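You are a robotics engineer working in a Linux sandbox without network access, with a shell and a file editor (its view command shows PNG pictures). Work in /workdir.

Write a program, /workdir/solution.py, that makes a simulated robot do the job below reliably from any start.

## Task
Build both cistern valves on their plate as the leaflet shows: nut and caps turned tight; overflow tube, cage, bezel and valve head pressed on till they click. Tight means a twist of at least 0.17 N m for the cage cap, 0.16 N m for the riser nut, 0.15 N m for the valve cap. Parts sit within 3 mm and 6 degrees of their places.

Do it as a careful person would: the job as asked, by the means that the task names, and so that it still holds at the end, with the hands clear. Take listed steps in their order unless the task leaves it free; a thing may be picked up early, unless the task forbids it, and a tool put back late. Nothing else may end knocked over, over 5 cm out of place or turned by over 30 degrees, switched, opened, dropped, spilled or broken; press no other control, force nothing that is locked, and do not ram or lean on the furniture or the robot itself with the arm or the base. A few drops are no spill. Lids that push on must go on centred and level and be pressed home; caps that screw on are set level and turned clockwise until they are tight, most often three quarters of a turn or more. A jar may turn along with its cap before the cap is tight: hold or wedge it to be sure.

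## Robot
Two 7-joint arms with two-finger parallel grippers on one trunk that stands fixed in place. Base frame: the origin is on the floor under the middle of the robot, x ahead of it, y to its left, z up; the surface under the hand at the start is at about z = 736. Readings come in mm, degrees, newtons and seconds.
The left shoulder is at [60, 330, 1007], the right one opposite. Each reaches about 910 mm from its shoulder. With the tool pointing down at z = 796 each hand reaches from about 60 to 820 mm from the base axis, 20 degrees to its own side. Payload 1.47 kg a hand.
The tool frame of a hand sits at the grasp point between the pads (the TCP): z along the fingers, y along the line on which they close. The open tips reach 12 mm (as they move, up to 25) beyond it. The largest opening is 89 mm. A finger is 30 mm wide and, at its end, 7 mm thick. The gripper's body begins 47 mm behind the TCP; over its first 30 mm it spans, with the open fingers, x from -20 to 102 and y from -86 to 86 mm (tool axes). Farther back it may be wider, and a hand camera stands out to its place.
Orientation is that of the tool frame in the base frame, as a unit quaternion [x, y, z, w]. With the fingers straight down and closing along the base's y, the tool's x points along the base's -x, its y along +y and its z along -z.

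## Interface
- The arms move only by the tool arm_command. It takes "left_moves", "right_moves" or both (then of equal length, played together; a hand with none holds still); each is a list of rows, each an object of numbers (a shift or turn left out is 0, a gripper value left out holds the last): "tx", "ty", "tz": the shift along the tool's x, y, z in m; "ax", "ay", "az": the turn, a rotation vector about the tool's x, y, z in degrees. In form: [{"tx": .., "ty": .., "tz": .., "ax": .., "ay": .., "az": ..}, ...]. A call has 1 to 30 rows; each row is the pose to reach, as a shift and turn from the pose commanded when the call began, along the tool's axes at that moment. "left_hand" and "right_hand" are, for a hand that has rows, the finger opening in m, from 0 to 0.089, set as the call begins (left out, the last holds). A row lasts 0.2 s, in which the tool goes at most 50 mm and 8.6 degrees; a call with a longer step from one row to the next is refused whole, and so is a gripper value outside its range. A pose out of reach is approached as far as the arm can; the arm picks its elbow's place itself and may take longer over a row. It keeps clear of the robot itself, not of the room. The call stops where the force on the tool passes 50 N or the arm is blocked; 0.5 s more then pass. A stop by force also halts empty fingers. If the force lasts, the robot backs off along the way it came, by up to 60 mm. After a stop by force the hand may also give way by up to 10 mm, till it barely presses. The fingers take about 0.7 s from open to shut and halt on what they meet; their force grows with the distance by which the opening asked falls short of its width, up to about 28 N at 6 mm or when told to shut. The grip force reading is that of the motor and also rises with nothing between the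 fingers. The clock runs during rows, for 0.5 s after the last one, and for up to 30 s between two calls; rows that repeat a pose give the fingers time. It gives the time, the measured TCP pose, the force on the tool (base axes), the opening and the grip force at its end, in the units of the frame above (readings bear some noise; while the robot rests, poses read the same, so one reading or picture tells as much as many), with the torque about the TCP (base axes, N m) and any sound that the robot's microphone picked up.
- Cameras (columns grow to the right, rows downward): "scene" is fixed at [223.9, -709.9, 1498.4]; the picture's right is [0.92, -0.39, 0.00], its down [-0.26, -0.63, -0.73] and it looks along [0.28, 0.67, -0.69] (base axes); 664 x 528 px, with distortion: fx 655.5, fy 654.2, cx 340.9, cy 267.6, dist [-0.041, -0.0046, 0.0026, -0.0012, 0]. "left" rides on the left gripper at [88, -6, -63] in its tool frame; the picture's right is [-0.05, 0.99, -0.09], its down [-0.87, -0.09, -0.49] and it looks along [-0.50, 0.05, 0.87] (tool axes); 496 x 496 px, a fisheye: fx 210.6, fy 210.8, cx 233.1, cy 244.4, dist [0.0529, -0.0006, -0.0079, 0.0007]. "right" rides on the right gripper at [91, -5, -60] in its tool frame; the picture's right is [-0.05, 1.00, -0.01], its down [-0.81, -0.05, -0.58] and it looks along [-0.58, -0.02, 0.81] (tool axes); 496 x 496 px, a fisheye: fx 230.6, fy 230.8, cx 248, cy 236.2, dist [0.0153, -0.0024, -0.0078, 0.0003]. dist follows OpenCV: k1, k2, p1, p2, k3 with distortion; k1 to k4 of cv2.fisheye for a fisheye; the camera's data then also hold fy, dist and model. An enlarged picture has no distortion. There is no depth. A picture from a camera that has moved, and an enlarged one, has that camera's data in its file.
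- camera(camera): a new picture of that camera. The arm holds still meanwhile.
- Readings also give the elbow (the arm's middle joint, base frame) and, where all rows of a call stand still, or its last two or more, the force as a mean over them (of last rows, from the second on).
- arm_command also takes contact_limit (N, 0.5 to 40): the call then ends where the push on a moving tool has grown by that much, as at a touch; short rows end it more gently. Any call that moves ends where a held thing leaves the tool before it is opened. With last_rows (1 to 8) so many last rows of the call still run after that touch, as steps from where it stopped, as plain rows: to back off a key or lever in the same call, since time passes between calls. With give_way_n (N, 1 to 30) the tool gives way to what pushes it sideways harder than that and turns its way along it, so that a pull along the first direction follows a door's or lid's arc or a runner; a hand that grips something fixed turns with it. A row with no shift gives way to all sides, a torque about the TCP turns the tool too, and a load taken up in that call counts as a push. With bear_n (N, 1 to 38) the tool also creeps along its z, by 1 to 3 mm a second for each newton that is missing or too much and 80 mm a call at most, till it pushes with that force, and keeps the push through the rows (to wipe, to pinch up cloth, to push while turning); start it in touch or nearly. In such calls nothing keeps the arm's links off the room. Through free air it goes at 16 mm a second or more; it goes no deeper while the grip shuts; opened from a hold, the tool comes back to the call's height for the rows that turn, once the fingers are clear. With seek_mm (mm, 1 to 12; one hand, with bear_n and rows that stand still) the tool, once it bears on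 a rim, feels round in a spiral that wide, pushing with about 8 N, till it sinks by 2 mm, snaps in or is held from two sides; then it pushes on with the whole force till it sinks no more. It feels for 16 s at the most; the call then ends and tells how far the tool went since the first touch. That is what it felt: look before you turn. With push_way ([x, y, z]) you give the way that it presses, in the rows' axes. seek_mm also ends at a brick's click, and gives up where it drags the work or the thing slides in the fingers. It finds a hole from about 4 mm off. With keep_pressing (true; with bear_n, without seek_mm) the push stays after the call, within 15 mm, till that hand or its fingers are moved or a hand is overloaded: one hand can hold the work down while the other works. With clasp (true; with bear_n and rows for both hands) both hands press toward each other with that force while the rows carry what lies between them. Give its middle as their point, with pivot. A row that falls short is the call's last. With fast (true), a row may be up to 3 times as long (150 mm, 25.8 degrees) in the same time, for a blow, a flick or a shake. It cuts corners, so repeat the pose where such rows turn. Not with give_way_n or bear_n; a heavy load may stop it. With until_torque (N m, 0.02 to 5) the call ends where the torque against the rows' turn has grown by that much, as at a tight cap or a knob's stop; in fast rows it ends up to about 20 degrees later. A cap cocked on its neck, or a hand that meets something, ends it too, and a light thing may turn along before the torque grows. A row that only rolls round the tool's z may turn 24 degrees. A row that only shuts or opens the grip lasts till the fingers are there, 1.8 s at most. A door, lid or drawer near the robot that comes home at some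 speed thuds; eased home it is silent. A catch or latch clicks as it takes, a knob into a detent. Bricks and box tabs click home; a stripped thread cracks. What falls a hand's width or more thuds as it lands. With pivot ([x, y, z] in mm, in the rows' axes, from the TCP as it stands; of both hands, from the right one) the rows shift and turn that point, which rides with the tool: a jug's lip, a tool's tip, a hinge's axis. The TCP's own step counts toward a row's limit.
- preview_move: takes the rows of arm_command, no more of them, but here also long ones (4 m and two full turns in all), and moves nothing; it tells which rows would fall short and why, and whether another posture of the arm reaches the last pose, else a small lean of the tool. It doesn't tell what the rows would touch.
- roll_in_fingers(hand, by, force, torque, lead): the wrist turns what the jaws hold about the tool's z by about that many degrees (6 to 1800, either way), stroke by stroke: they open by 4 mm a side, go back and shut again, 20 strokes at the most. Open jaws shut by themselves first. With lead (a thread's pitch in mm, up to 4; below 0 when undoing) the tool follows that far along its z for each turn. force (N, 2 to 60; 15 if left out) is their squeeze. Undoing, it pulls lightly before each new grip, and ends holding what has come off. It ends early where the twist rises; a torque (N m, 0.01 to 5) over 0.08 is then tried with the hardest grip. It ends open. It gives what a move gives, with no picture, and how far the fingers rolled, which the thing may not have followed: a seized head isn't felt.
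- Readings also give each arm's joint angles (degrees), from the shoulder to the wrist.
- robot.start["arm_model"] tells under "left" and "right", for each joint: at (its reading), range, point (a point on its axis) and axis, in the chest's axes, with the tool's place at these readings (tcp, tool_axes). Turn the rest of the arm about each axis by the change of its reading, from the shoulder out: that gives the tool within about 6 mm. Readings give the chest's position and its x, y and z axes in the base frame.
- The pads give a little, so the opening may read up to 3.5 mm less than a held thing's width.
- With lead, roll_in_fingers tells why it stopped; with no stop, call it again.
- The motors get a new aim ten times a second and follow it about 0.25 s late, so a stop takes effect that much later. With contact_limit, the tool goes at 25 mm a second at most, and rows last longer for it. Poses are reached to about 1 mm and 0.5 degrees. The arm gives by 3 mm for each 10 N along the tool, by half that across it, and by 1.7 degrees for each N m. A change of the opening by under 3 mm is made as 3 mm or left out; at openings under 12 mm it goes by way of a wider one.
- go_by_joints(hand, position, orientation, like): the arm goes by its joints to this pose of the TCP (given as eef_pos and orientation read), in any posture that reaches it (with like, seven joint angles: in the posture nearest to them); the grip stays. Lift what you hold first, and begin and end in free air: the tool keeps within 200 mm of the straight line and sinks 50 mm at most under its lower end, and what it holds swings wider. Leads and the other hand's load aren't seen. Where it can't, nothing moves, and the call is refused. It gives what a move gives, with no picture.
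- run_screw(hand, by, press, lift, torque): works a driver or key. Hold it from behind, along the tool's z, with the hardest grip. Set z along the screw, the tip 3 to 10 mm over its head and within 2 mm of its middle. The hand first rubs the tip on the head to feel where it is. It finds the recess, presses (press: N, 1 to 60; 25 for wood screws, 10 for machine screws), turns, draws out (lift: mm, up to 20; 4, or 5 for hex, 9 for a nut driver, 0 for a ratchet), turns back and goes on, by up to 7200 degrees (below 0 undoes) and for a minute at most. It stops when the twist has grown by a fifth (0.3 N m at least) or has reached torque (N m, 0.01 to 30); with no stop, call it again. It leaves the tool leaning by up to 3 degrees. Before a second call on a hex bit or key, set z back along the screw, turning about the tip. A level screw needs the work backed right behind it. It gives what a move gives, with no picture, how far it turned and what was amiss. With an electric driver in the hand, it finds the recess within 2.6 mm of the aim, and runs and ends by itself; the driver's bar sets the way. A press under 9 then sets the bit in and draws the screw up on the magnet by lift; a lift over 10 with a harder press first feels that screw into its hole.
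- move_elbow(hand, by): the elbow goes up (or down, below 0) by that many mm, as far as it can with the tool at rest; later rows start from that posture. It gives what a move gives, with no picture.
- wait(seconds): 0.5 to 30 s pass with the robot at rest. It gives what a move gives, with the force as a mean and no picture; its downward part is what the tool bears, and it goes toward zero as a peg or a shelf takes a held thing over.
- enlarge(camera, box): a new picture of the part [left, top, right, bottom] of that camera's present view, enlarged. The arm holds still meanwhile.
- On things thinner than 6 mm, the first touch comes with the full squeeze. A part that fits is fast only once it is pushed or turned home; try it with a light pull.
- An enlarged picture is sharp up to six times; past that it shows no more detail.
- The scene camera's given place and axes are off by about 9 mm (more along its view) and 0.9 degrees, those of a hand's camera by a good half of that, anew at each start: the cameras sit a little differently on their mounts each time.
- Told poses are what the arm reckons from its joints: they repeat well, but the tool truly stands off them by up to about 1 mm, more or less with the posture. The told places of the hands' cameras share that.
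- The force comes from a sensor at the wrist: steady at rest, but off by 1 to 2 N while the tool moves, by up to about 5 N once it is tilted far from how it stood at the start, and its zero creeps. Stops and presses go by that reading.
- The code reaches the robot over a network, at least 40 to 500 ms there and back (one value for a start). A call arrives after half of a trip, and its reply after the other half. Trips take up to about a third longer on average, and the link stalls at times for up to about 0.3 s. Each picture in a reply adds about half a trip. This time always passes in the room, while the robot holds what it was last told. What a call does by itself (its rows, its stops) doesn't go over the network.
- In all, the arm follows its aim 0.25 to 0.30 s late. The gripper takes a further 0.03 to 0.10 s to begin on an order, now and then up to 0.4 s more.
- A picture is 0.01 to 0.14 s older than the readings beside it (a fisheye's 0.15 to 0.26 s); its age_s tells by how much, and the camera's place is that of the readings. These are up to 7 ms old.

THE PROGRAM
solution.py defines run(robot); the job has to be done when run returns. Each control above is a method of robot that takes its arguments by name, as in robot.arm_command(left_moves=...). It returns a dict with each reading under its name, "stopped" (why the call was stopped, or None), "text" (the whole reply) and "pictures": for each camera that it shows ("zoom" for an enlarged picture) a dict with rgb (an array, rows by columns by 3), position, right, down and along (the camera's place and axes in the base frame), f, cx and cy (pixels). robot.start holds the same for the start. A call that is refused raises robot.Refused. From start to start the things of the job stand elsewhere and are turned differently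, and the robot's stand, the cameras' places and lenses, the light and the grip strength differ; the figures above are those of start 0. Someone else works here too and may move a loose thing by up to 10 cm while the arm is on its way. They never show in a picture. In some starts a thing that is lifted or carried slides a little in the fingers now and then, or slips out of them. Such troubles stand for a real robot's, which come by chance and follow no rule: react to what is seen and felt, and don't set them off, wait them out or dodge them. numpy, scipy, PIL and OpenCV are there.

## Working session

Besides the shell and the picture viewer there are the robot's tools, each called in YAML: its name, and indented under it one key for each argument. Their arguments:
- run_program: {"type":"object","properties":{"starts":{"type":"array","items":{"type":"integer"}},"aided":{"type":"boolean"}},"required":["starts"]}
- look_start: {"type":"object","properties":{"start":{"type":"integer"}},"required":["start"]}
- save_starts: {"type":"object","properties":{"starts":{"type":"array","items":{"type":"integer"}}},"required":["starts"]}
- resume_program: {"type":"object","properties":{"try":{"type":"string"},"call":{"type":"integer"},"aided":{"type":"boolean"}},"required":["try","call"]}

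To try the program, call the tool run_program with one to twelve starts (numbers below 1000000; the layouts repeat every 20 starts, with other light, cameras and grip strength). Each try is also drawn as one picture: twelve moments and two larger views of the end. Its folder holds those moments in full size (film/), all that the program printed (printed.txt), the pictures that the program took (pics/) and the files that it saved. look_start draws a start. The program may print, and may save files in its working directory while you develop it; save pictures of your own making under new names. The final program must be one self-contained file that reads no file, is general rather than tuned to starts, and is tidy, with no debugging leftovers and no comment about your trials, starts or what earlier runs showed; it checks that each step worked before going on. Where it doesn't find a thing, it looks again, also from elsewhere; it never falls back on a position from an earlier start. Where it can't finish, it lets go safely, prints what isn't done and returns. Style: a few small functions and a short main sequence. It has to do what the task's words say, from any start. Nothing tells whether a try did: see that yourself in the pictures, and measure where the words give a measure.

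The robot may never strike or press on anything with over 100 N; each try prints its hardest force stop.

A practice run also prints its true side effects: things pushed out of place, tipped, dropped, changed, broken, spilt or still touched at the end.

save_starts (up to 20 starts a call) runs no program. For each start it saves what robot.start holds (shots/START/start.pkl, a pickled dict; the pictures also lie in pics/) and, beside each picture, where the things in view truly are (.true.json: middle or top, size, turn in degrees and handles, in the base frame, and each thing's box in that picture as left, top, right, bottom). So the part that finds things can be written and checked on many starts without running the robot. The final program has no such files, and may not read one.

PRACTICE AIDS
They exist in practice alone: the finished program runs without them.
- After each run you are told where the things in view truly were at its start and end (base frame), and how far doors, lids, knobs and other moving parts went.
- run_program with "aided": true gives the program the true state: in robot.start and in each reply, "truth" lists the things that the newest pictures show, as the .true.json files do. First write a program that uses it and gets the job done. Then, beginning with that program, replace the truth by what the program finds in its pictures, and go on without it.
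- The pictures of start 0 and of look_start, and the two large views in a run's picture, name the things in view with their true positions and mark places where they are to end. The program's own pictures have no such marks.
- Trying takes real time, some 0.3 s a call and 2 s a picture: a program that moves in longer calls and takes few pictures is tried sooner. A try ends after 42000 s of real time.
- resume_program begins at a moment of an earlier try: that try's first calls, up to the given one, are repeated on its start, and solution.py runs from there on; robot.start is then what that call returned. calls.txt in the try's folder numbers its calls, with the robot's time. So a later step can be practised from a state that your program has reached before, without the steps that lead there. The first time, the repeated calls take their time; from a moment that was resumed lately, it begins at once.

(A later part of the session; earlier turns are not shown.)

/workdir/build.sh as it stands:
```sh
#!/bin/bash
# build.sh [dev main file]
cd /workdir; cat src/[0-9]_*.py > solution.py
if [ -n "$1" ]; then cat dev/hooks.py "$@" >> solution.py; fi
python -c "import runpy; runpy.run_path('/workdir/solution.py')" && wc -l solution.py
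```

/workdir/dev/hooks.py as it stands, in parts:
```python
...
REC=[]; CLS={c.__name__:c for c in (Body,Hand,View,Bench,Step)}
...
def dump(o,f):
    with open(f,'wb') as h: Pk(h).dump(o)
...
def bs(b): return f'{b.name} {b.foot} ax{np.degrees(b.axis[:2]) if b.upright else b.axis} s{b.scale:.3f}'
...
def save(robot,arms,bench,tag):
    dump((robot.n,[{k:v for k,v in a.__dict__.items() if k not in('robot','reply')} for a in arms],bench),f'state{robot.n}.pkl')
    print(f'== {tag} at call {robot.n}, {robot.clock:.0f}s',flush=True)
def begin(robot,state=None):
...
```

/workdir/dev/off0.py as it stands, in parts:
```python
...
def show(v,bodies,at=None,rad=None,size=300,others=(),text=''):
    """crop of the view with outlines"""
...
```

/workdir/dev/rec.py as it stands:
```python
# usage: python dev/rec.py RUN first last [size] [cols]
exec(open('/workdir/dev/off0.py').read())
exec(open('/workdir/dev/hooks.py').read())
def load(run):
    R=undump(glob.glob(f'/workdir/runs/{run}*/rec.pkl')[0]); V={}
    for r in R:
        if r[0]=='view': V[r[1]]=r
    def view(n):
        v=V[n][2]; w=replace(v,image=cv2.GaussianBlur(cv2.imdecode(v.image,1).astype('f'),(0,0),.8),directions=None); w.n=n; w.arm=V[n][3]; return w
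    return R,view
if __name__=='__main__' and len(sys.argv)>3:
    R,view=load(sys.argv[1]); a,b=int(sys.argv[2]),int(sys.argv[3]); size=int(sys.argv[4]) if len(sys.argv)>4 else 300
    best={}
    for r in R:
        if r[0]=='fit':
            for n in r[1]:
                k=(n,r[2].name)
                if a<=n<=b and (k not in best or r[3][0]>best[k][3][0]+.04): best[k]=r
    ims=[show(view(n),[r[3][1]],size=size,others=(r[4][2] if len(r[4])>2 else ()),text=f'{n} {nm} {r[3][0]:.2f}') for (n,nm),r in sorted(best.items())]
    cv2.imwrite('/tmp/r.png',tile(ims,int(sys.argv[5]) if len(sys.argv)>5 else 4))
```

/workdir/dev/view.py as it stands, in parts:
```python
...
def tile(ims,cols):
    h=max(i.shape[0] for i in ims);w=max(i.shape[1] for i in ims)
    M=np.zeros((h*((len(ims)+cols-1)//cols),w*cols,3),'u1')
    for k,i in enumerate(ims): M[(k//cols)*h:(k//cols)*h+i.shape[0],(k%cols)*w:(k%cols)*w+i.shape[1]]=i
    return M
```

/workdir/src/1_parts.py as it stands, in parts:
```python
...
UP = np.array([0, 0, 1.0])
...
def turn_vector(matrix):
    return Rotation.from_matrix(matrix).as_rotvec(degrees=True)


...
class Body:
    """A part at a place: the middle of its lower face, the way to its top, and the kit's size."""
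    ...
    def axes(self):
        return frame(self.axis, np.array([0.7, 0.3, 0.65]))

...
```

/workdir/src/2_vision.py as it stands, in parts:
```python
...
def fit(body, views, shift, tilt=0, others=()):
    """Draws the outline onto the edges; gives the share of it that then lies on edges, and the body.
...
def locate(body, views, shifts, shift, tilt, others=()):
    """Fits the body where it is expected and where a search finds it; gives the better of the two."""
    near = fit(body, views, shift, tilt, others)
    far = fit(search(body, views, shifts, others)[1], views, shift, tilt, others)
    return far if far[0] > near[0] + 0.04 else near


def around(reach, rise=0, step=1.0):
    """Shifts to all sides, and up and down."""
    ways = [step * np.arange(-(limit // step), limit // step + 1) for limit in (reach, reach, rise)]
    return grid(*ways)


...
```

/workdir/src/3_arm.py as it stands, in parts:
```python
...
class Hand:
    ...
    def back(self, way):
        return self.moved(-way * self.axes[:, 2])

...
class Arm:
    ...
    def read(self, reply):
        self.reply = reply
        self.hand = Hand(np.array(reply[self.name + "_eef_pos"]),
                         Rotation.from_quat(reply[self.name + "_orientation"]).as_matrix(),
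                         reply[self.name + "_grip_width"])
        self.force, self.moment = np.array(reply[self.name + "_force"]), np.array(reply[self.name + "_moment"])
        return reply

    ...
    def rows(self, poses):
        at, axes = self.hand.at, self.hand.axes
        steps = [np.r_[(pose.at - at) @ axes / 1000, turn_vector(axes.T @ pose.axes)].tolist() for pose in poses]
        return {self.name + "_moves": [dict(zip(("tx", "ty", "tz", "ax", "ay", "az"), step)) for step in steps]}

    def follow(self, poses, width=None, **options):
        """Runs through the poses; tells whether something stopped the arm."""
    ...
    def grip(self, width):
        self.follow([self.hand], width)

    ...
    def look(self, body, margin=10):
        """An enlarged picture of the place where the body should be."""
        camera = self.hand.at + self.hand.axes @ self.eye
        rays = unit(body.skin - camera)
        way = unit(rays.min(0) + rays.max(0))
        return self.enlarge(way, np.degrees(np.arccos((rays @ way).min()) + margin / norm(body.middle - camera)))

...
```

```bash
cd /workdir && cat > dev/log.sh <<'EOF'
#!/bin/bash
# log.sh RUN PATTERN [n]  : print the log from the first line that matches
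f=$(ls -d /workdir/runs/$1 | head -1)/printed.txt
sed -n "/$2/,\$p" $f | grep -v '^ *$' | grep -v '^right_\|^chest\|^left_\|^clock\|\^\^\|~~~' | sed 's/ (\(left\|right\) hand): the force on the tool changed by as much a.*//; s/stopped in row/stop/; s/contact_limit/cl/; s/ s[01]\.[0-9]*$//; s/  */ /g' | head -${3:-60} | cut -c1-220
EOF
chmod +x dev/log.sh; dev/log.sh 014_start1 '== cone' 24; echo; dev/log.sh 014_start19 '== cone' 30; echo;  dev/log.sh 014_start2 '== cone' 100 | grep -v fit; grep -h "^stock" runs/014*/printed.txt | cut -c1-40
```

```text
== cone washer at call 102, 109s
 grip right [547.7 129.11 758.42] [ 0. 0. 26.73] w 28.7 14
 fit [104, 106] 0.33 cone washer [547.75 129.58 732.47] ax[ 0. -0.]
 fit [104, 106] 0.75 cone washer [546.62 131.65 730.62] ax[ 0. -0.]
 fit [104] 0.83 cone washer [546.93 131.17 730.62] ax[ 0. -0.]
 fit [106] 0.81 cone washer [546.5 131.39 730.35] ax[ 0. -0.]
 #108 151s arm_ r {'cl': 4} 5 [547.2, 131.3, 757.1] F [0.2, 0.0, -0.4] M [0.0, 0.02, 0.0] w 42.8 0.0 
 #109 152s arm_ r {'right_hand': 0.0244} 1 [546.5, 131.2, 757.3] F [-0.3, 0.2, 0.1] M [0.02, -0.03, -0.01] w 24.8 3.2 
 fit [111] 0.70 cone washer [546.89 131.67 760.08] ax[ 0.04 -0.55]
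 fit [111] 0.72 cone washer [546.77 131.37 759.67] ax[ 0.02 -0.28]
 held [ 0.51 0.25 27.02] [-0.62 -0.01] q [55.4, 53.5, -19.0, 69.3, 17.7, 60.2, -35.7]
 fit [113, 115] 0.85 inlet [ 503.4 -105.19 741.67] ax[0. 0.]
 fit [113, 115] 0.85 inlet [ 503.4 -105.19 741.67] ax[0. 0.]
 fit [113] 0.85 inlet [ 503.37 -105.07 741.67] ax[-0. 0.]
 fit [115] 0.83 inlet [ 503.46 -105.26 741.67] ax[-0. 0.]
 fit [116] 0.74 cone washer [ 503.86 -105.67 817.61] ax[-0.05 -0.07]
 fit [116] 0.72 cone washer [ 504.13 -105.6 818.04] ax[-0.34 -0.18]
 held [ 0.31 -0.27 26.99] [-0.52 -0.05] q [62.6, 18.2, -37.6, 119.7, 15.2, 47.1, -9.2]
 #118 162s arm_ r {'right_hand': 0.0275} 1 [503.1, -105.3, 826.0] F [-0.1, -0.2, -0.4] M [0.02, -0.02, 0.0] w 27.1 0.0 
 #120 167s arm_ r {'cl': 3} 20 [503.6, -105.4, 789.7] F [-0.3, -0.3, 0.7] M [0.03, -0.03, 0.01] w 27.6 0.1 stop 18
 #122 172s arm_ r {'cl': 3} 20 [504.5, -104.9, 789.6] F [-0.1, -0.2, 0.3] M [0.0, -0.03, 0.01] w 27.6 0.2 stop 17
 #124 177s arm_ r {'cl': 3} 20 [504.7, -106.1, 790.6] F [-0.2, -0.1, -0.3] M [0.01, -0.04, 0.0] w 27.1 0.1 stop 17
 #126 183s arm_ r {'cl': 3} 20 [503.5, -106.1, 789.7] F [-0.3, -0.4, 0.6] M [0.06, -0.02, 0.0] w 27.6 0.0 stop 18
 #128 188s arm_ r {'cl': 3} 20 [502.7, -105.9, 789.7] F [-0.5, 0.0, 0.2] M [0.0, -0.06, -0.01] w 27.6 0.0 stop 18

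== cone washer at call 102, 138s
 grip left [395.72 69.27 775.99] [-0. -0. 37.83] w 27.5 14
 fit [105, 107] 0.70 cone washer [403.04 69.41 748.13] ax[0. 0.]
 fit [105, 107] 0.74 cone washer [403.2 69.11 748.09] ax[0. 0.]
 fit [105] 0.80 cone washer [403.01 69.52 748.13] ax[0. 0.]
 fit [107] 0.77 cone washer [403.06 68.98 747.98] ax[0. 0.]
 #109 185s arm_ l {'cl': 4} 4 [396.1, 68.8, 775.4] F [0.5, -0.3, 0.2] M [0.05, 0.07, -0.01] w 42.0 0.0 
 #110 186s arm_ l {'left_hand': 0.0232} 1 [396.4, 68.9, 775.6] F [0.2, -0.4, 0.9] M [0.12, 0.03, -0.02] w 24.0 2.6 
 fit [112] 0.77 cone washer [403.31 68.53 777.77] ax[-0.22 0.13]
 fit [112] 0.79 cone washer [402.63 68.52 776.94] ax[0.36 0.19]
 held [ 7.05 0.11 27.75] [-0.11 -0.01] q [-1.9, 10.0, 39.2, 137.6, -11.0, 35.0, 45.9]
 fit [114, 116] 0.76 inlet [490.25 13.37 758.36] ax[-0. -0.]
 fit [114, 116] 0.84 inlet [490.49 13.19 758.5 ] ax[-0. -0.]
 fit [114] 0.82 inlet [490.56 13.45 758.5 ] ax[-0. -0.]
 fit [116] 0.87 inlet [490.43 13.18 758.45] ax[-0. -0.]
 fit [117] 0.77 cone washer [489.56 13.54 832.24] ax[0.29 0.25]
 fit [117] 0.77 cone washer [489.56 13.54 832.24] ax[0.29 0.25]
 held [ 7.05 0.09 27.76] [0.1 0. ] q [0.1, 22.6, 39.6, 112.1, -17.8, 51.5, 18.6]
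 #119 198s arm_ l {'left_hand': 0.0263} 1 [483.8, 16.9, 840.7] F [0.6, -0.1, 0.3] M [0.01, 0.08, -0.02] w 26.8 0.0 
 #121 202s arm_ l {'cl': 3} 22 [484.5, 16.8, 833.2] F [1.0, -0.4, -0.2] M [0.09, 0.09, -0.02] w 27.2 1.3 stop 10
 #123 206s arm_ l {'cl': 3} 22 [486.0, 15.4, 832.2] F [1.3, -0.8, -1.3] M [-0.03, 0.04, -0.01] w 28.0 5.6 stop 10
 #124 207s arm_ l {} 2 [482.7, 15.9, 842.9] F [0.1, -0.5, 0.5] M [0.09, 0.02, -0.02] w 25.6 0.1 stop 2 (left hand): the held thing left the tool; the commanded p 
left joints allow a turn about the tool's z of: [220.0, -170.0]
stop 2 (left hand): the held thing left the tool; the commanded pose is now the measured one
Traceback (most recent call last):
 File "solution.py", line 1117, in run
 print(' put_on',np.array(put_on(arm,bench,step)))
 File "solution.py", line 1025, in put_on
 height = lower(arm, hand.moved(hand.axes @ shift), rise + 3, low, (rise, step.proud, low))
 File "solution.py", line 1003, in lower

== cone washer at call 102, 105s
 grip left [362.82 149.51 768.42] [ 0. -0. -9.2] w 30.9 14
 #109 147s arm_ l {'cl': 4} 5 [364.3, 148.5, 767.9] F [0.2, -0.1, 0.1] M [0.01, 0.02, 0.0] w 44.7 0.0 
 #110 148s arm_ l {'left_hand': 0.0266} 1 [364.4, 148.4, 768.0] F [-0.3, 0.3, 2.8] M [0.0, 0.05, 0.0] w 26.7 2.9 
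 held [-0.12 0.33 27.77] [-0.2 0.04] q [9.1, -2.7, 22.1, 152.4, 2.1, 30.1, -11.1]
 held [-0.39 0.09 27.7 ] [ 0.34 -0.01] q [8.3, 15.2, 21.6, 117.6, -7.1, 48.9, 8.4]
 #119 157s arm_ l {'left_hand': 0.0297} 1 [500.5, 86.8, 841.7] F [0.3, 0.1, 0.1] M [-0.02, 0.03, 0.0] w 29.7 0.2 
 #121 160s arm_ l {'cl': 3} 22 [501.2, 86.2, 834.1] F [0.2, -0.3, 0.0] M [0.02, 0.03, 0.0] w 30.3 1.8 stop 10
 #123 166s arm_ l {'cl': 3} 22 [500.7, 85.9, 801.5] F [0.2, 0.0, 0.3] M [-0.01, 0.02, 0.0] w 29.7 0.1 stop 21
 #125 172s arm_ l {'cl': 3} 22 [500.7, 84.6, 803.1] F [0.1, -0.2, 0.3] M [0.02, 0.01, 0.0] w 29.7 0.1 stop 19
 #127 178s arm_ l {'cl': 3} 22 [499.6, 86.3, 801.1] F [0.2, -0.1, 0.5] M [0.01, 0.04, 0.0] w 29.7 0.1 stop 21
 #129 183s arm_ l {'cl': 3} 22 [500.7, 87.1, 802.2] F [-0.2, -0.1, 0.2] M [0.0, -0.02, 0.0] w 29.7 0.0 stop 20
 #131 189s arm_ l {'cl': 3} 22 [501.1, 87.2, 801.6] F [-0.5, 0.1, 1.2] M [-0.02, 0.03, -0.01] w 29.7 0.0 stop 20
 #133 194s arm_ l {'cl': 3} 22 [502.2, 86.6, 801.9] F [0.4, -0.1, 0.3] M [0.0, 0.05, 0.0] w 29.7 0.1 stop 19
 #135 200s arm_ l {'cl': 3} 22 [501.0, 84.7, 802.4] F [0.3, 0.1, 0.3] M [0.0, 0.03, 0.0] w 29.7 0.1 stop 20
 #137 205s arm_ l {'cl': 3} 22 [499.7, 84.7, 803.1] F [0.2, -0.2, 0.3] M [0.02, 0.03, 0.0] w 29.7 0.1 stop 19
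 #139 211s arm_ l {'cl': 3} 22 [499.8, 85.5, 802.0] F [0.0, 0.0, 0.1] M [-0.01, 0.0, 0.01] w 29.7 0.0 stop 20
 #141 217s arm_ l {'cl': 3} 22 [499.0, 86.6, 800.3] F [0.3, 0.3, 0.0] M [-0.04, 0.03, 0.01] w 30.0 1.0 stop 22
 put_on [ 1.99 -2. ]
 #142 218s arm_ l {'left_hand': 0.0433} 1 [499.0, 86.5, 800.4] F [0.0, 0.0, 0.1] M [0.0, 0.0, 0.01] w 43.2 0.0 
 after 0.49 [-0.44 -0.98 -1.54] 15.66313933475826
== outlet seal at call 144, 219s
 grip right [ 770.83 -153.85 773.29] [ 1.74 -9.85 -3.92] w 30.6 14
 #151 234s arm_ r {'cl': 4} 4 [772.3, -154.1, 773.7] F [-0.6, 0.4, -0.3] M [-0.06, -0.08, 0.0] w 44.4 0.0 
 #152 235s arm_ r {'right_hand': 0.0226} 1 [772.3, -154.2, 774.0] F [-0.6, 0.3, -0.4] M [-0.05, -0.09, 0.0] w 25.5 7.8 
 held [-2.17 -0.1 35.24] [10.21 -0. ] q [15.0, 57.7, -1.8, 59.2, 1.0, 53.2, 3.2]
 #156 245s arm_ r {'cl': 3} 15 [477.8, -33.9, 773.7] F [-0.8, 0.9, 0.7] M [-0.14, -0.08, -0.02] w 25.5 8.6 stop 14
 #157 246s arm_ r {'right_hand': 0.0425} 1 [477.9, -33.9, 773.7] F [-0.4, 1.0, 0.3] M [-0.16, -0.04, 0.0] w 42.0 0.0 
 grip left [478.27 -29.8 774.06] [ 0. -0. -49.3] w 30.6 14
 #165 270s arm_ l {'cl': 4} 5 [477.7, -29.2, 773.0] F [-0.2, 0.1, 0.0] M [-0.03, -0.03, 0.01] w 44.7 0.1 
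 #166 271s arm_ l {'left_hand': 0.0226} 1 [477.8, -29.4, 773.4] F [-0.6, 0.4, 2.6] M [0.02, 0.04, 0.01] w 26.1 10.4 
 held [ 0.66 0.31 32.94] [0.05 0.12] q [28.8, 28.1, 12.9, 108.5, -8.3, 44.4, -43.4]
 held [ 0.35 0.29 32.85] [0.01 0.13] q [11.5, 7.7, 2.6, 134.3, -0.5, 37.8, -0.2]
 #175 283s arm_ l {'cl': 3} 15 [486.2, 221.2, 798.7] F [-0.2, 0.4, -2.3] M [-0.07, 0.0, 0.03] w 22.8 2.3 stop 9
 #177 286s arm_ l {'cl': 3} 15 [487.0, 220.7, 798.2] F [0.9, -0.3, 0.2] M [-0.02, -0.05, 0.02] w 22.5 2.5 stop 9
 #179 290s arm_ l {'cl': 3} 15 [485.5, 220.6, 799.7] F [-0.1, 0.3, 0.5] M [-0.04, 0.03, 0.01] w 22.5 2.5 stop 8
 #181 293s arm_ l {'cl': 3} 15 [484.8, 221.7, 801.1] F [0.2, 0.0, 0.0] M [-0.01, 0.02, 0.0] w 22.5 2.9 stop 7
 #183 296s arm_ l {'cl': 3} 15 [485.6, 222.5, 801.2] F [0.1, -0.1, 0.6] M [-0.02, -0.02, 0.02] w 22.5 3.2 stop 7 (left hand): the held thing left the tool; the commanded p 
 #185 299s arm_ l {'cl': 3} 15 [486.8, 222.3, 801.3] F [0.6, 0.0, -0.2] M [-0.04, 0.03, 0.0] w 22.5 1.9 stop 7
 #187 302s arm_ l {'cl': 3} 15 [486.9, 222.6, 802.2] F [0.0, 0.2, -0.1] M [-0.03, 0.0, 0.0] w 25.5 10.0 stop 6
 #189 305s arm_ l {'cl': 3} 15 [485.9, 219.4, 801.0] F [0.3, -0.1, 0.0] M [0.0, 0.04, 0.0] w 26.1 10.9 stop 7
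 #191 308s arm_ l {'cl': 3} 15 [485.5, 220.0, 800.0] F [1.3, 0.0, -0.2] M [-0.06, 0.0, 0.0] w 22.5 3.1 stop 8
 #193 311s arm_ l {'cl': 3} 15 [484.7, 219.2, 799.3] F [0.9, 0.0, -2.1] M [-0.07, -0.04, 0.0] w 22.5 2.6 stop 8
 #195 314s arm_ l {'cl': 3} 15 [483.9, 220.7, 798.1] F [0.9, -0.3, -2.8] M [-0.01, 0.0, 0.0] w 22.5 2.5 stop 9 (left hand): the held thing left the tool; the commanded p 
 #197 318s arm_ l {'cl': 3} 15 [484.1, 221.9, 800.0] F [0.7, 0.1, -0.7] M [-0.05, -0.03, 0.0] w 22.5 2.5 stop 8
 #199 321s arm_ l {'cl': 3} 15 [484.5, 222.8, 799.3] F [1.5, 0.0, 0.2] M [-0.06, 0.03, 0.0] w 22.5 2.7 stop 8
 #200 322s arm_ l {} 2 [485.5, 223.9, 806.1] F [0.1, 0.0, 0.0] M [-0.02, 0.03, 0.0] w 25.5 11.5 stop 2 (left hand): the held thing left the tool; the commanded p 
left joints allow a turn about the tool's z of: [180.0, -180.0]
stop 2 (left hand): the held thing left the tool; the commanded pose is now the measured one
Traceback (most recent call last):
 File "solution.py", line 1117, in run
 print(' put_on',np.array(put_on(arm,bench,step)))
 File "solution.py", line 1025, in put_on
 height = lower(arm, hand.moved(hand.axes @ shift), rise + 3, low, (rise, step.proud, low))
 File "solution.py", line 1003, in lower
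 arm.go(hand.moved(start * UP))
 File "solution.py", line 562, in go
 raise Trouble(f"the {self.name} arm did not get where it should")
<run_path>.Trouble: the left arm did not get where it should
stock 19 level 731.7 scale 0.996 full fl
stock 19 level 734.9 scale 0.973 fill fl
stock 19 level 749.2 scale 0.954 diaphra
stock 19 level 741.8 scale 1.074 fill fl
```

```bash
cd /workdir && python dev/rec.py 014_start2 160 200 320 4; dev/log.sh 014_start2 '#166' 14; python -c "
from PIL import Image
a=Image.open('/tmp/r.png'); b=Image.open('runs/014_start2/film.png').crop((0,600,1280,1000)); M=Image.new('RGB',(1280,a.height+400)); M.paste(a,(0,0)); M.paste(b,(0,a.height)); M.save('/tmp/r.png')"
```

```text
 #166 271s arm_ l {'left_hand': 0.0226} 1 [477.8, -29.4, 773.4] F [-0.6, 0.4, 2.6] M [0.02, 0.04, 0.01] w 26.1 10.4 
 fit [168] 0.71 outlet seal [477.45 -29.51 769.76] ax[0.12 0.03]
 fit [168] 0.68 outlet seal [477.33 -28.84 768.95] ax[ 0.09 -0.37]
 held [ 0.66 0.31 32.94] [0.05 0.12] q [28.8, 28.1, 12.9, 108.5, -8.3, 44.4, -43.4]
 fit [170, 172] 0.81 outlet [486.38 220.86 752.89] ax[-0. 0.]
 fit [170, 172] 0.81 outlet [486.38 220.86 752.89] ax[-0. 0.]
 fit [170] 0.76 outlet [486.4 220.84 752.89] ax[-0. 0.]
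 fit [172] 0.59 outlet [486.44 221. 752.91] ax[-0. 0.]
 fit [173] 0.78 outlet seal [486.89 221.75 789.05] ax[-0.23 0.02]
 fit [173] 0.78 outlet seal [486.89 221.75 789.05] ax[-0.23 0.02]
 held [ 0.35 0.29 32.85] [0.01 0.13] q [11.5, 7.7, 2.6, 134.3, -0.5, 37.8, -0.2]
 #175 283s arm_ l {'cl': 3} 15 [486.2, 221.2, 798.7] F [-0.2, 0.4, -2.3] M [-0.07, 0.0, 0.03] w 22.8 2.3 stop 9
 #177 286s arm_ l {'cl': 3} 15 [487.0, 220.7, 798.2] F [0.9, -0.3, 0.2] M [-0.02, -0.05, 0.02] w 22.5 2.5 stop 9
 #179 290s arm_ l {'cl': 3} 15 [485.5, 220.6, 799.7] F [-0.1, 0.3, 0.5] M [-0.04, 0.03, 0.01] w 22.5 2.5 stop 8
```

View /tmp/r.png

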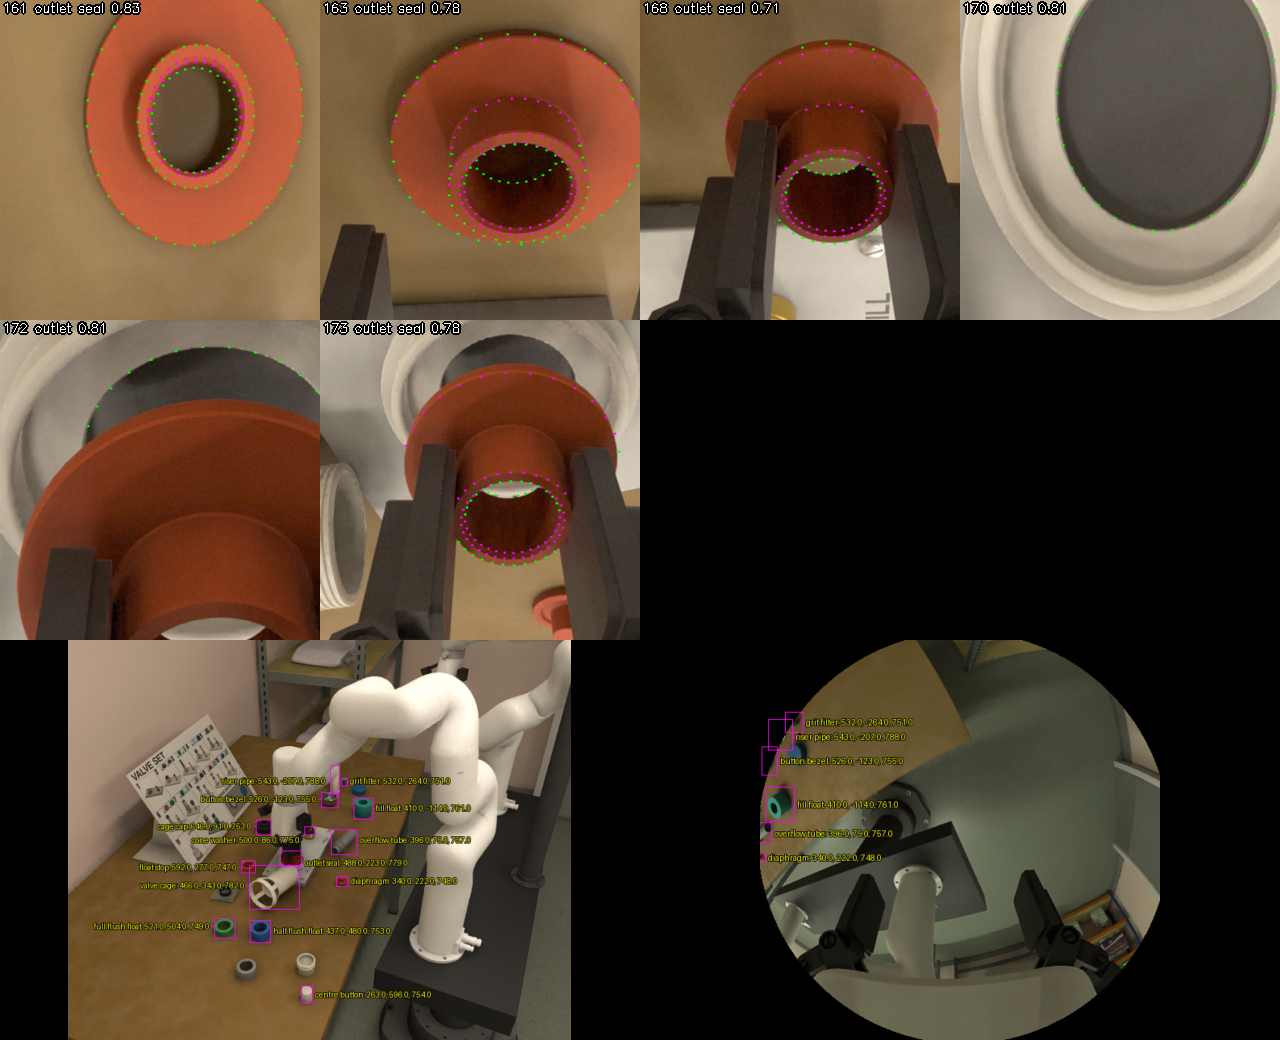

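```bash
cd /workdir && cat > dev/m_x.py <<'EOF'
def run(robot):
    try:
        robot,arms,bench=begin(robot,'/workdir/runs/014_start2/state144.pkl'); robot.n=174; robot.loud=True
        arm=arms[0]; arm.held=Body('outlet seal',np.array([.35,.29,32.85]),-UP,bench.scale,(0,.12,0))
        h=arm.hand
        def pic(): fit(arm.load,[arm.look(arm.load,8)],(.01,.01,.01))
        for i in range(1,15):
            arm.follow([h.back(-i)]*2)
            if i in(2,4,6,8,11,14): pic()
            if arm.force[2]>12: pic(); break
        arm.grip(28); pic(); arm.grip(40); pic()
    finally: dump(REC,'rec.pkl'); print(' '*2000)
EOF
./build.sh dev/m_x.py
```

```text
1120 solution.py
```

resume_program:
  try: "014_start2"
  call: 174

```text
start 2: the program ran to its end; ended at 299 s after 24 calls; force stops 0; side effects: the hand isn't clear of outlet seal; picture: runs/015_start2/film.png
truly, at the start (base frame, mm): outlet seal middle [776.0, -154.0, 749.0], turned 63.0 degrees; half flush float middle [437.0, 480.0, 753.0], turned -18.0 degrees; float spacer middle [637.0, -34.0, 749.0], turned 69.0 degrees; full flush float middle [521.0, 504.0, 749.0], turned 180.0 degrees; ring button middle [574.0, 16.0, 752.0], turned -93.0 degrees; centre button middle [263.0, 596.0, 754.0], turned -42.0 degrees; cone washer middle [363.0, 148.0, 744.0], turned 123.0 degrees; grit filter middle [532.0, -264.0, 751.0], turned -140.0 degrees; riser pipe middle [543.0, -207.0, 788.0], turned -82.0 degrees; float stop middle [592.0, 277.0, 747.0], turned 110.0 degrees; fill float middle [410.0, -114.0, 761.0], turned -115.0 degrees; diaphragm middle [340.0, 222.0, 748.0], turned 13.0 degrees; overflow tube middle [396.0, 75.0, 757.0], turned 176.0 degrees; valve cage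 middle [466.0, 343.0, 782.0], turned -99.0 degrees; cage cap middle [646.0, 91.0, 753.0], turned 46.0 degrees; button bezel middle [526.0, -123.0, 755.0], turned -17.0 degrees
truly, at the end (base frame, mm): outlet seal middle [486.0, 221.0, 771.0], turned -149.0 degrees; half flush float middle [437.0, 480.0, 753.0], turned -18.0 degrees; float spacer middle [637.0, -34.0, 749.0], turned 69.0 degrees; full flush float middle [521.0, 504.0, 749.0], turned 180.0 degrees; ring button middle [574.0, 16.0, 752.0], turned -93.0 degrees; centre button middle [263.0, 596.0, 754.0], turned -42.0 degrees; cone washer middle [500.0, 86.0, 775.0], turned 140.0 degrees; grit filter middle [532.0, -264.0, 751.0], turned -140.0 degrees; riser pipe middle [543.0, -207.0, 788.0], turned -82.0 degrees; float stop middle [592.0, 277.0, 747.0], turned 110.0 degrees; fill float middle [410.0, -114.0, 761.0], turned -115.0 degrees; diaphragm middle [340.0, 222.0, 748.0], turned 13.0 degrees; overflow tube middle [396.0, 75.0, 757.0], turned 176.0 degrees; valve cage middle [466.0, 343.0, 782.0], turned -99.0 degrees; cage cap middle [646.0, 91.0, 753.0], turned 46.0 degrees; button bezel middle [526.0, -123.0, 755.0], turned -17.0 degrees
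.0, 6.8] M [-0.04, 0.01, 0.02] w 23.7 4.5  
  fit [194] 0.40 outlet seal [486.5  221.13 758.85] ax[-0.07  0.36] s1.074
  #195 298s arm_ l {'left_hand': 0.028} 1 [485.8, 221.8, 791.6] F [-1.0, 0.0, 1.0] M [0.01, -0.03, -0.01] w 28.8 0.8  
  fit [196] 0.41 outlet seal [486.04 221.23 758.75] ax[0.04 0.34] s1.074
  #197 299s arm_ l {'left_hand': 0.04} 1 [485.8, 221.8, 791.6] F [0.1, -0.1, -0.2] M [0.0, 0.02, 0.0] w 39.6 0.1  
  fit [198] 0.42 outlet seal [486.05 221.3  758.75] ax[0.03 0.23] s1.074
```

```bash
cd /workdir && python dev/rec.py 015_start2 160 260 320 4; dev/log.sh 015_start2 '#1' 40 | grep -v fit
```

```text
 #175 282s arm_ l {} 2 [486.4, 220.6, 804.0] F [0.0, 0.2, -0.4] M [-0.04, 0.01, 0.01] w 26.1 10.4 
 #176 283s arm_ l {} 2 [485.4, 222.6, 802.8] F [0.0, 0.5, -0.2] M [-0.09, 0.0, 0.0] w 25.5 10.7 
 #178 284s arm_ l {} 2 [485.9, 221.4, 802.8] F [0.2, 0.2, -0.5] M [-0.05, 0.02, 0.01] w 25.5 10.9 
 #179 285s arm_ l {} 2 [485.8, 221.6, 801.0] F [-0.2, 0.4, -0.1] M [-0.07, -0.03, 0.01] w 26.1 10.9 
 #181 286s arm_ l {} 2 [484.9, 221.5, 799.9] F [0.4, 0.4, 0.0] M [-0.03, 0.01, 0.02] w 22.8 2.3 
 #182 287s arm_ l {} 2 [485.3, 221.5, 799.4] F [-1.8, -0.8, 1.6] M [-0.1, 0.02, 0.02] w 22.5 2.6 
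 #184 288s arm_ l {} 2 [486.3, 221.3, 798.1] F [-0.7, -0.2, 2.1] M [-0.11, 0.01, 0.02] w 22.5 2.2 
 #185 290s arm_ l {} 2 [486.7, 221.3, 796.9] F [-0.1, 0.5, 2.5] M [-0.12, 0.03, 0.03] w 22.8 2.8 stop 2 (left hand): the held thing left the tool; the commanded p 
 #187 291s arm_ l {} 2 [486.0, 221.6, 796.5] F [1.8, -0.7, 1.0] M [-0.11, -0.06, 0.03] w 22.5 2.5 
 #188 292s arm_ l {} 2 [485.6, 221.7, 795.4] F [0.3, -0.2, 2.8] M [-0.04, 0.0, 0.02] w 22.5 2.7 
 #189 293s arm_ l {} 2 [485.5, 221.5, 794.9] F [-0.1, -0.7, 3.8] M [-0.03, 0.02, 0.02] w 23.1 3.5 
 #191 294s arm_ l {} 2 [485.4, 222.1, 793.7] F [-1.2, 0.4, 5.7] M [-0.01, -0.06, 0.01] w 23.1 4.2 
 #192 295s arm_ l {} 2 [485.9, 221.7, 792.6] F [-1.9, 0.8, 7.7] M [0.02, 0.05, 0.03] w 24.0 4.7 
 #193 296s arm_ l {} 2 [486.2, 221.7, 791.7] F [0.0, 1.0, 6.8] M [-0.04, 0.01, 0.02] w 23.7 4.5 
 #195 298s arm_ l {'left_hand': 0.028} 1 [485.8, 221.8, 791.6] F [-1.0, 0.0, 1.0] M [0.01, -0.03, -0.01] w 28.8 0.8 
 #197 299s arm_ l {'left_hand': 0.04} 1 [485.8, 221.8, 791.6] F [0.1, -0.1, -0.2] M [0.0, 0.02, 0.0] w 39.6 0.1 
```

View /tmp/r.png

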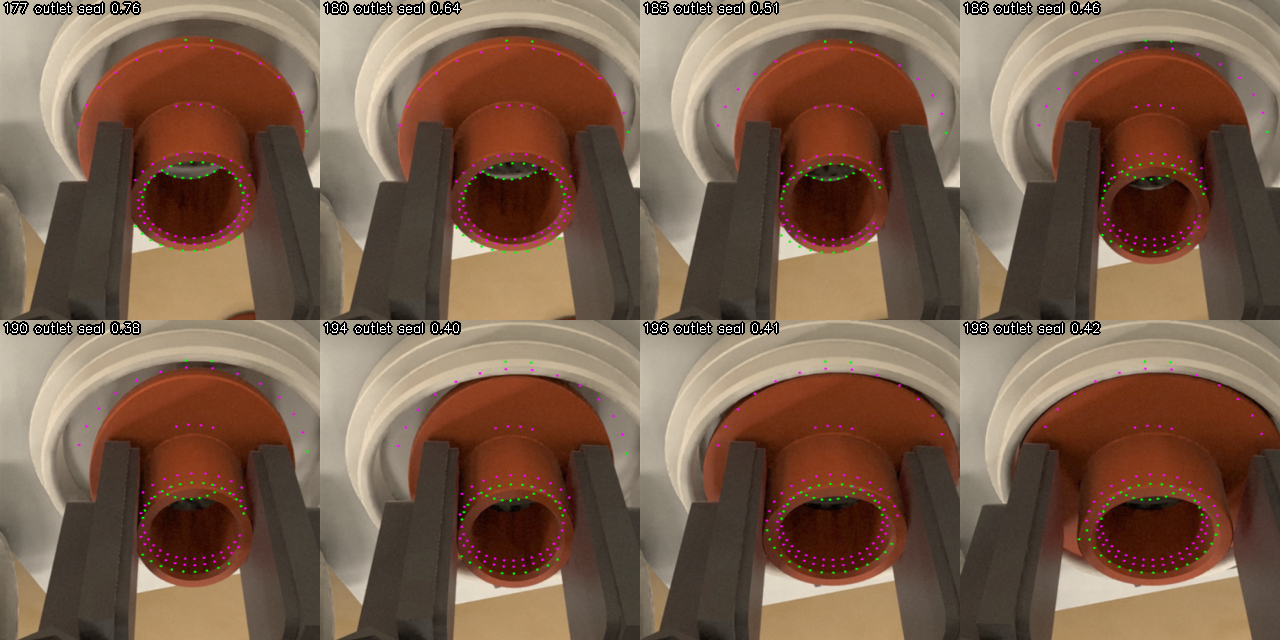

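```bash
cd /workdir && cat > /tmp/a.py <<'EOF'
exec(open('/workdir/dev/rec.py').read())
R,view=load('015_start2')
f=[r for r in R if r[0]=='fit'][-1]; v=view(f[1][0]); v.riders=v.riders[:1]
b=replace(f[2],squash=(0,0,0)); seat=Body('seat',np.array([486.4,220.9,752.9]),UP,b.scale)
m,b2=locate(b,[v],around(2,6),(1,1,2),5,[seat]); print(m,bs(b2))
m,b2=fit(b2,[v],(1,1,2),5,[seat]); print(m,bs(b2))
cv2.imwrite('/tmp/r.png',tile([show(v,[],size=600),show(v,[b2,seat],size=600)],2))
EOF
python /tmp/a.py
```

```text
0.7702810319795875 outlet seal [485.91 221.24 761.9 ] ax[ 0.09 -0.82] s1.074
0.7922925909057758 outlet seal [486.44 221.19 762.26] ax[-0.17 -0.94] s1.074
```

View /tmp/r.png

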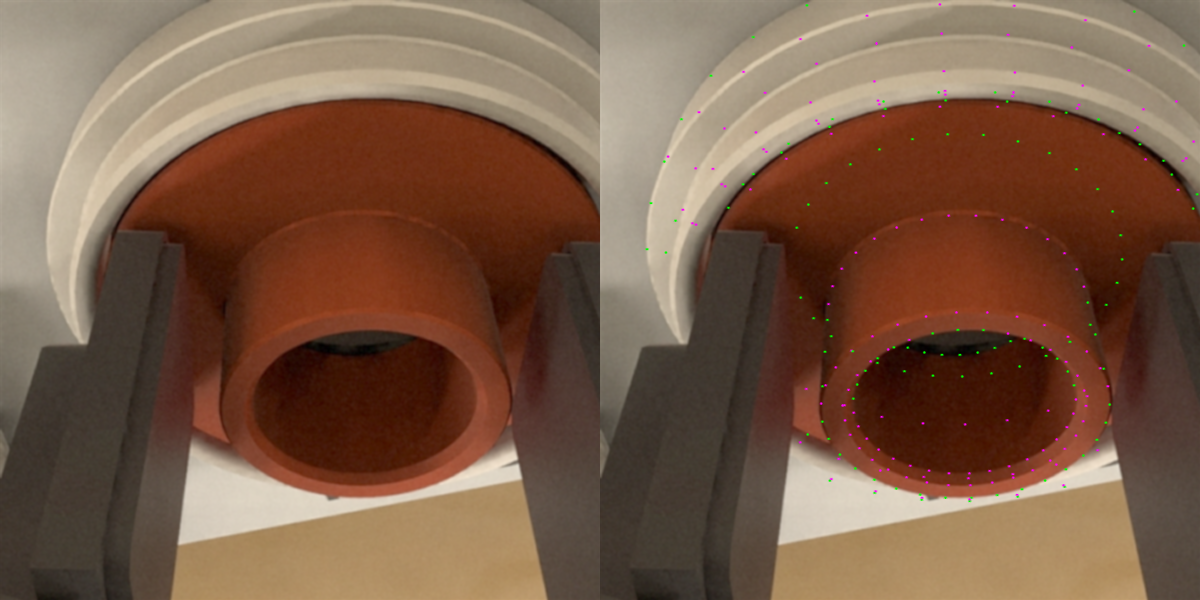

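```bash
cd /workdir && cat > dev/m_x.py <<'EOF'
def run(robot):
    try:
        robot,arms,bench=begin(robot,'/workdir/runs/014_start2/state144.pkl'); robot.n=198
        arm=arms[0]; h=arm.hand
        def raw(*rows,**o):
            arm.read(robot.r.arm_command(left_moves=[dict(tx=x/1e3,ty=y/1e3,tz=z/1e3) for x,y,z in rows],**o))
            print(rows[-1],len(rows),(arm.hand.at-h.at)@h.axes,turn_vector(h.axes.T@arm.hand.axes),arm.force@h.axes,arm.reply['stopped'] or '')
        raw((0,0,-45),(0,0,-90)); raw((0,0,17),(0,0,17)); raw((0,0,0),(0,0,0),(0,0,0),(0,0,0),(0,0,0))
        for i in range(6): raw((0,0,1))
        for i in range(3): raw(*[(0,0,k) for k in range(1,5)],contact_limit=3)
        for d in (.5,.5,.5,-.5,-.5,-.5): raw((0,d,0))
        for d in (.5,.5,.5,-.5,-.5,-.5): raw((d,0,0))
        raw((0,0,25),(0,0,50),(0,0,53))
        for i in range(14):
            raw((0,0,1.5))
            if arm.force[2]>30: break
        raw((0,0,0),(0,0,0),(0,0,0),(0,0,0))
        for i in range(4): raw((0,0,-3))
    finally: dump(REC,'rec.pkl'); print('.'*2000)
EOF
./build.sh dev/m_x.py
```

```text
1127 solution.py
```

resume_program:
  try: "015_start2"
  call: 198

```text
start 2: the program ran to its end; ended at 338 s after 42 calls; force stops 0; side effects: outlet seal is still touched; picture: runs/016_start2/film.png
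truly, at the start (base frame, mm): outlet seal middle [776.0, -154.0, 749.0], turned 63.0 degrees; half flush float middle [437.0, 480.0, 753.0], turned -18.0 degrees; float spacer middle [637.0, -34.0, 749.0], turned 69.0 degrees; full flush float middle [521.0, 504.0, 749.0], turned 180.0 degrees; ring button middle [574.0, 16.0, 752.0], turned -93.0 degrees; centre button middle [263.0, 596.0, 754.0], turned -42.0 degrees; cone washer middle [363.0, 148.0, 744.0], turned 123.0 degrees; grit filter middle [532.0, -264.0, 751.0], turned -140.0 degrees; riser pipe middle [543.0, -207.0, 788.0], turned -82.0 degrees; float stop middle [592.0, 277.0, 747.0], turned 110.0 degrees; fill float middle [410.0, -114.0, 761.0], turned -115.0 degrees; diaphragm middle [340.0, 222.0, 748.0], turned 13.0 degrees; overflow tube middle [396.0, 75.0, 757.0], turned 176.0 degrees; valve cage middle [466.0, 343.0, 782.0], turned -99.0 degrees; cage cap middle [646.0, 91.0, 753.0], turned 46.0 degrees; button bezel middle [526.0, -123.0, 755.0], turned -17.0 degrees
truly, at the end (base frame, mm): outlet seal middle [487.0, 221.0, 768.0], turned -149.0 degrees; half flush float middle [437.0, 480.0, 753.0], turned -18.0 degrees; full flush float middle [521.0, 504.0, 749.0], turned 180.0 degrees; ring button middle [574.0, 16.0, 752.0], turned -93.0 degrees; centre button middle [263.0, 596.0, 754.0], turned -42.0 degrees; cone washer middle [500.0, 86.0, 775.0], turned 140.0 degrees; grit filter middle [532.0, -264.0, 751.0], turned -140.0 degrees; riser pipe middle [543.0, -207.0, 788.0], turned -82.0 degrees; float stop middle [592.0, 277.0, 747.0], turned 110.0 degrees; fill float middle [410.0, -114.0, 761.0], turned -115.0 degrees; diaphragm middle [340.0, 222.0, 748.0], turned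 13.0 degrees; overflow tube middle [396.0, 75.0, 757.0], turned 176.0 degrees; valve cage middle [466.0, 343.0, 782.0], turned -99.0 degrees; cage cap middle [646.0, 91.0, 753.0], turned 46.0 degrees; button bezel middle [526.0, -123.0, 755.0], turned -17.0 degrees; riser nut middle [408.0, 591.0, 752.0], turned -44.0 degrees
1] 
(0, 0, 1.5) 1 [1.45 0.01 4.8 ] [0.24 0.08 0.  ] [-11.47  -1.09 -28.61] 
(0, 0, 1.5) 1 [1.45 0.01 4.9 ] [0.24 0.08 0.  ] [-12.66  -0.87 -31.11] 
(0, 0, 0) 4 [1.45 0.01 4.9 ] [0.24 0.08 0.  ] [-12.56  -0.89 -30.91] 
(0, 0, -3) 1 [1.45 0.01 4.8 ] [0.24 0.08 0.  ] [-10.63  -1.01 -26.91] 
(0, 0, -3) 1 [1.45 0.01 4.7 ] [0.24 0.08 0.  ] [ -7.43  -1.05 -20.51] 
(0, 0, -3) 1 [1.45 0.01 4.6 ] [0.13 0.1  0.  ] [ -4.25  -0.79 -13.51] 
(0, 0, -3) 1 [1.45 0.01 4.4 ] [0.13 0.1  0.  ] [-0.91 -1.08 -7.  ] 
....................................................................................................................................................................................................................................................................................................................................................................................................................................................................................................................................................................................................................................................................................................................................................................................................................................................................................................................................................................................................................................................................................................................................................................................................................................................................................................................................................................................................................................................................................................................................................................................................................................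............................................................................................................................................................................................................................................................................................................................................................................................................................................
```

```bash
cd /workdir && tail -2 runs/015_start2/calls.txt; grep -v '^\.\.\.' runs/016_start2/printed.txt | sed 's/  */ /g'
```

```text
197 298.8 s arm_command
198 298.9 s enlarge
(0, 0, -90) 2 [ -0.41 0.57 -86.2 ] [0.01 0.11 0. ] [-0.2 -0.36 0.3 ] 
(0, 0, 17) 2 [ -0.25 0.35 -69.5 ] [0. 0. 0.] [-0.03 -0.1 -0. ] 
(0, 0, 0) 5 [ -0.16 0.33 -69.6 ] [0. 0. 0.] [ 0.14 -0.25 0.3 ] 
(0, 0, 1) 1 [ 0.34 1.02 -68.4 ] [0. 0. 0.] [ 0.02 -0.32 0.1 ] 
(0, 0, 1) 1 [ -0.18 0.22 -67.6 ] [0. 0. 0.] [ 0.07 -0.12 -0.2 ] 
(0, 0, 1) 1 [ 0.44 1.4 -66.59] [0. 0. 0.] [ 0.07 -0.12 -0. ] 
(0, 0, 1) 1 [ -0.28 0.24 -65.6 ] [0. 0. 0.] [ 0.19 -0.05 0.2 ] 
(0, 0, 1) 1 [ 0.26 1.12 -64.1 ] [0. 0. 0.] [-0.08 -0.29 -0.1 ] 
(0, 0, 1) 1 [ 0.65 1.02 -63.5 ] [0. 0. 0.] [-0.2 -0.36 0.2 ] 
(0, 0, 4) 4 [ 0.42 0.55 -59.9 ] [0. 0. 0.] [-0.24 -0.14 -0.1 ] 
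(0, 0, 4) 4 [ 0.56 0.29 -55.6 ] [0. 0. 0.] [ 0.07 -0.12 -0.2 ] 
(0, 0, 4) 4 [ 0.78 0.32 -52.3 ] [0. 0. 0.] [-0.39 -0.31 0.1 ] 
(0, 0.5, 0) 1 [ -0.21 0.89 -51.2 ] [0. 0. 0.] [-0.15 -0.17 -0. ] 
(0, 0.5, 0) 1 [ 0.6 1.6 -51.29] [0. 0. 0.] [ 0.14 -0.25 0.2 ] 
(0, 0.5, 0) 1 [ 0.58 1.51 -51.29] [0. 0. 0.] [-0.15 -0.17 -0.1 ] 
(0, -0.5, 0) 1 [ 0.58 1.51 -51.29] [0. 0. 0.] [ 0.14 -0.24 -0.1 ] 
(0, -0.5, 0) 1 [ -0.04 0.74 -51.5 ] [0. 0. 0.] [ 0.02 -0.32 0.2 ] 
(0, -0.5, 0) 1 [ 0.79 0.73 -51.3 ] [0. 0. 0.] [0.03 0.1 0. ] 
(0.5, 0, 0) 1 [ 0.81 0.41 -51.3 ] [0. 0. 0.] [-0.15 -0.17 0.2 ] 
(0.5, 0, 0) 1 [ 0.81 0.41 -51.3 ] [0. 0. 0.] [-0.15 -0.17 0.1 ] 
(0.5, 0, 0) 1 [ 2.14 0.37 -51.3 ] [0. 0. 0.] [ 0.12 -0.34 -0. ] 
(-0.5, 0, 0) 1 [ 1.07 0.24 -51.3 ] [0.01 0.11 0. ] [0.05 0.19 0. ] 
(-0.5, 0, 0) 1 [ 1.07 0.24 -51.3 ] [0. 0. 0.] [ 0.1 -0.03 -0. ] 
(-0.5, 0, 0) 1 [ 1.07 0.24 -51.3 ] [0. 0. 0.] [-0.12 -0.07 0.3 ] 
(0, 0, 53) 3 [1.02 0.35 0.6 ] [0.01 0.11 0. ] [ 0.39 -0.1 -1.2 ] 
(0, 0, 1.5) 1 [0.98 0.57 0.7 ] [0.14 0.21 0. ] [ 0.09 -0.84 -3.7 ] 
(0, 0, 1.5) 1 [1.17 0.51 1.3 ] [0.14 0.21 0. ] [-1.2 -1. -6.4] 
(0, 0, 1.5) 1 [1.17 0.51 1.4 ] [0.14 0.21 0. ] [-2.02 -0.98 -8.41] 
(0, 0, 1.5) 1 [1.2 0.61 1.6 ] [-0.08 0.24 0.11] [ -4.23 -1.11 -12.21] 
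(0, 0, 1.5) 1 [1.19 0.19 2.5 ] [-0.07 0.36 0.11] [ -3.3 -0.73 -12.9 ] 
(0, 0, 1.5) 1 [1.31 0.26 4.4 ] [0.14 0.21 0. ] [ -2.62 -0.5 -12. ] 
(0, 0, 1.5) 1 [ 1.4 -0.18 4.5 ] [0.14 0.21 0. ] [ -3.49 -0.26 -14.3 ] 
(0, 0, 1.5) 1 [ 1.43 -0.09 4.7 ] [0.13 0.1 0. ] [ -6.98 -0.55 -19.51] 
(0, 0, 1.5) 1 [ 1.43 -0.09 4.7 ] [0.13 0.1 0. ] [ -8.3 -1.23 -21.81] 
(0, 0, 1.5) 1 [1.45 0.01 4.7 ] [0.13 0.1 0. ] [ -9.27 -0.97 -24.41] 
(0, 0, 1.5) 1 [1.45 0.01 4.8 ] [0.24 0.08 0. ] [-11.47 -1.09 -28.61] 
(0, 0, 1.5) 1 [1.45 0.01 4.9 ] [0.24 0.08 0. ] [-12.66 -0.87 -31.11] 
(0, 0, 0) 4 [1.45 0.01 4.9 ] [0.24 0.08 0. ] [-12.56 -0.89 -30.91] 
(0, 0, -3) 1 [1.45 0.01 4.8 ] [0.24 0.08 0. ] [-10.63 -1.01 -26.91] 
(0, 0, -3) 1 [1.45 0.01 4.7 ] [0.24 0.08 0. ] [ -7.43 -1.05 -20.51] 
(0, 0, -3) 1 [1.45 0.01 4.6 ] [0.13 0.1 0. ] [ -4.25 -0.79 -13.51] 
(0, 0, -3) 1 [1.45 0.01 4.4 ] [0.13 0.1 0. ] [-0.91 -1.08 -7. ] 
```

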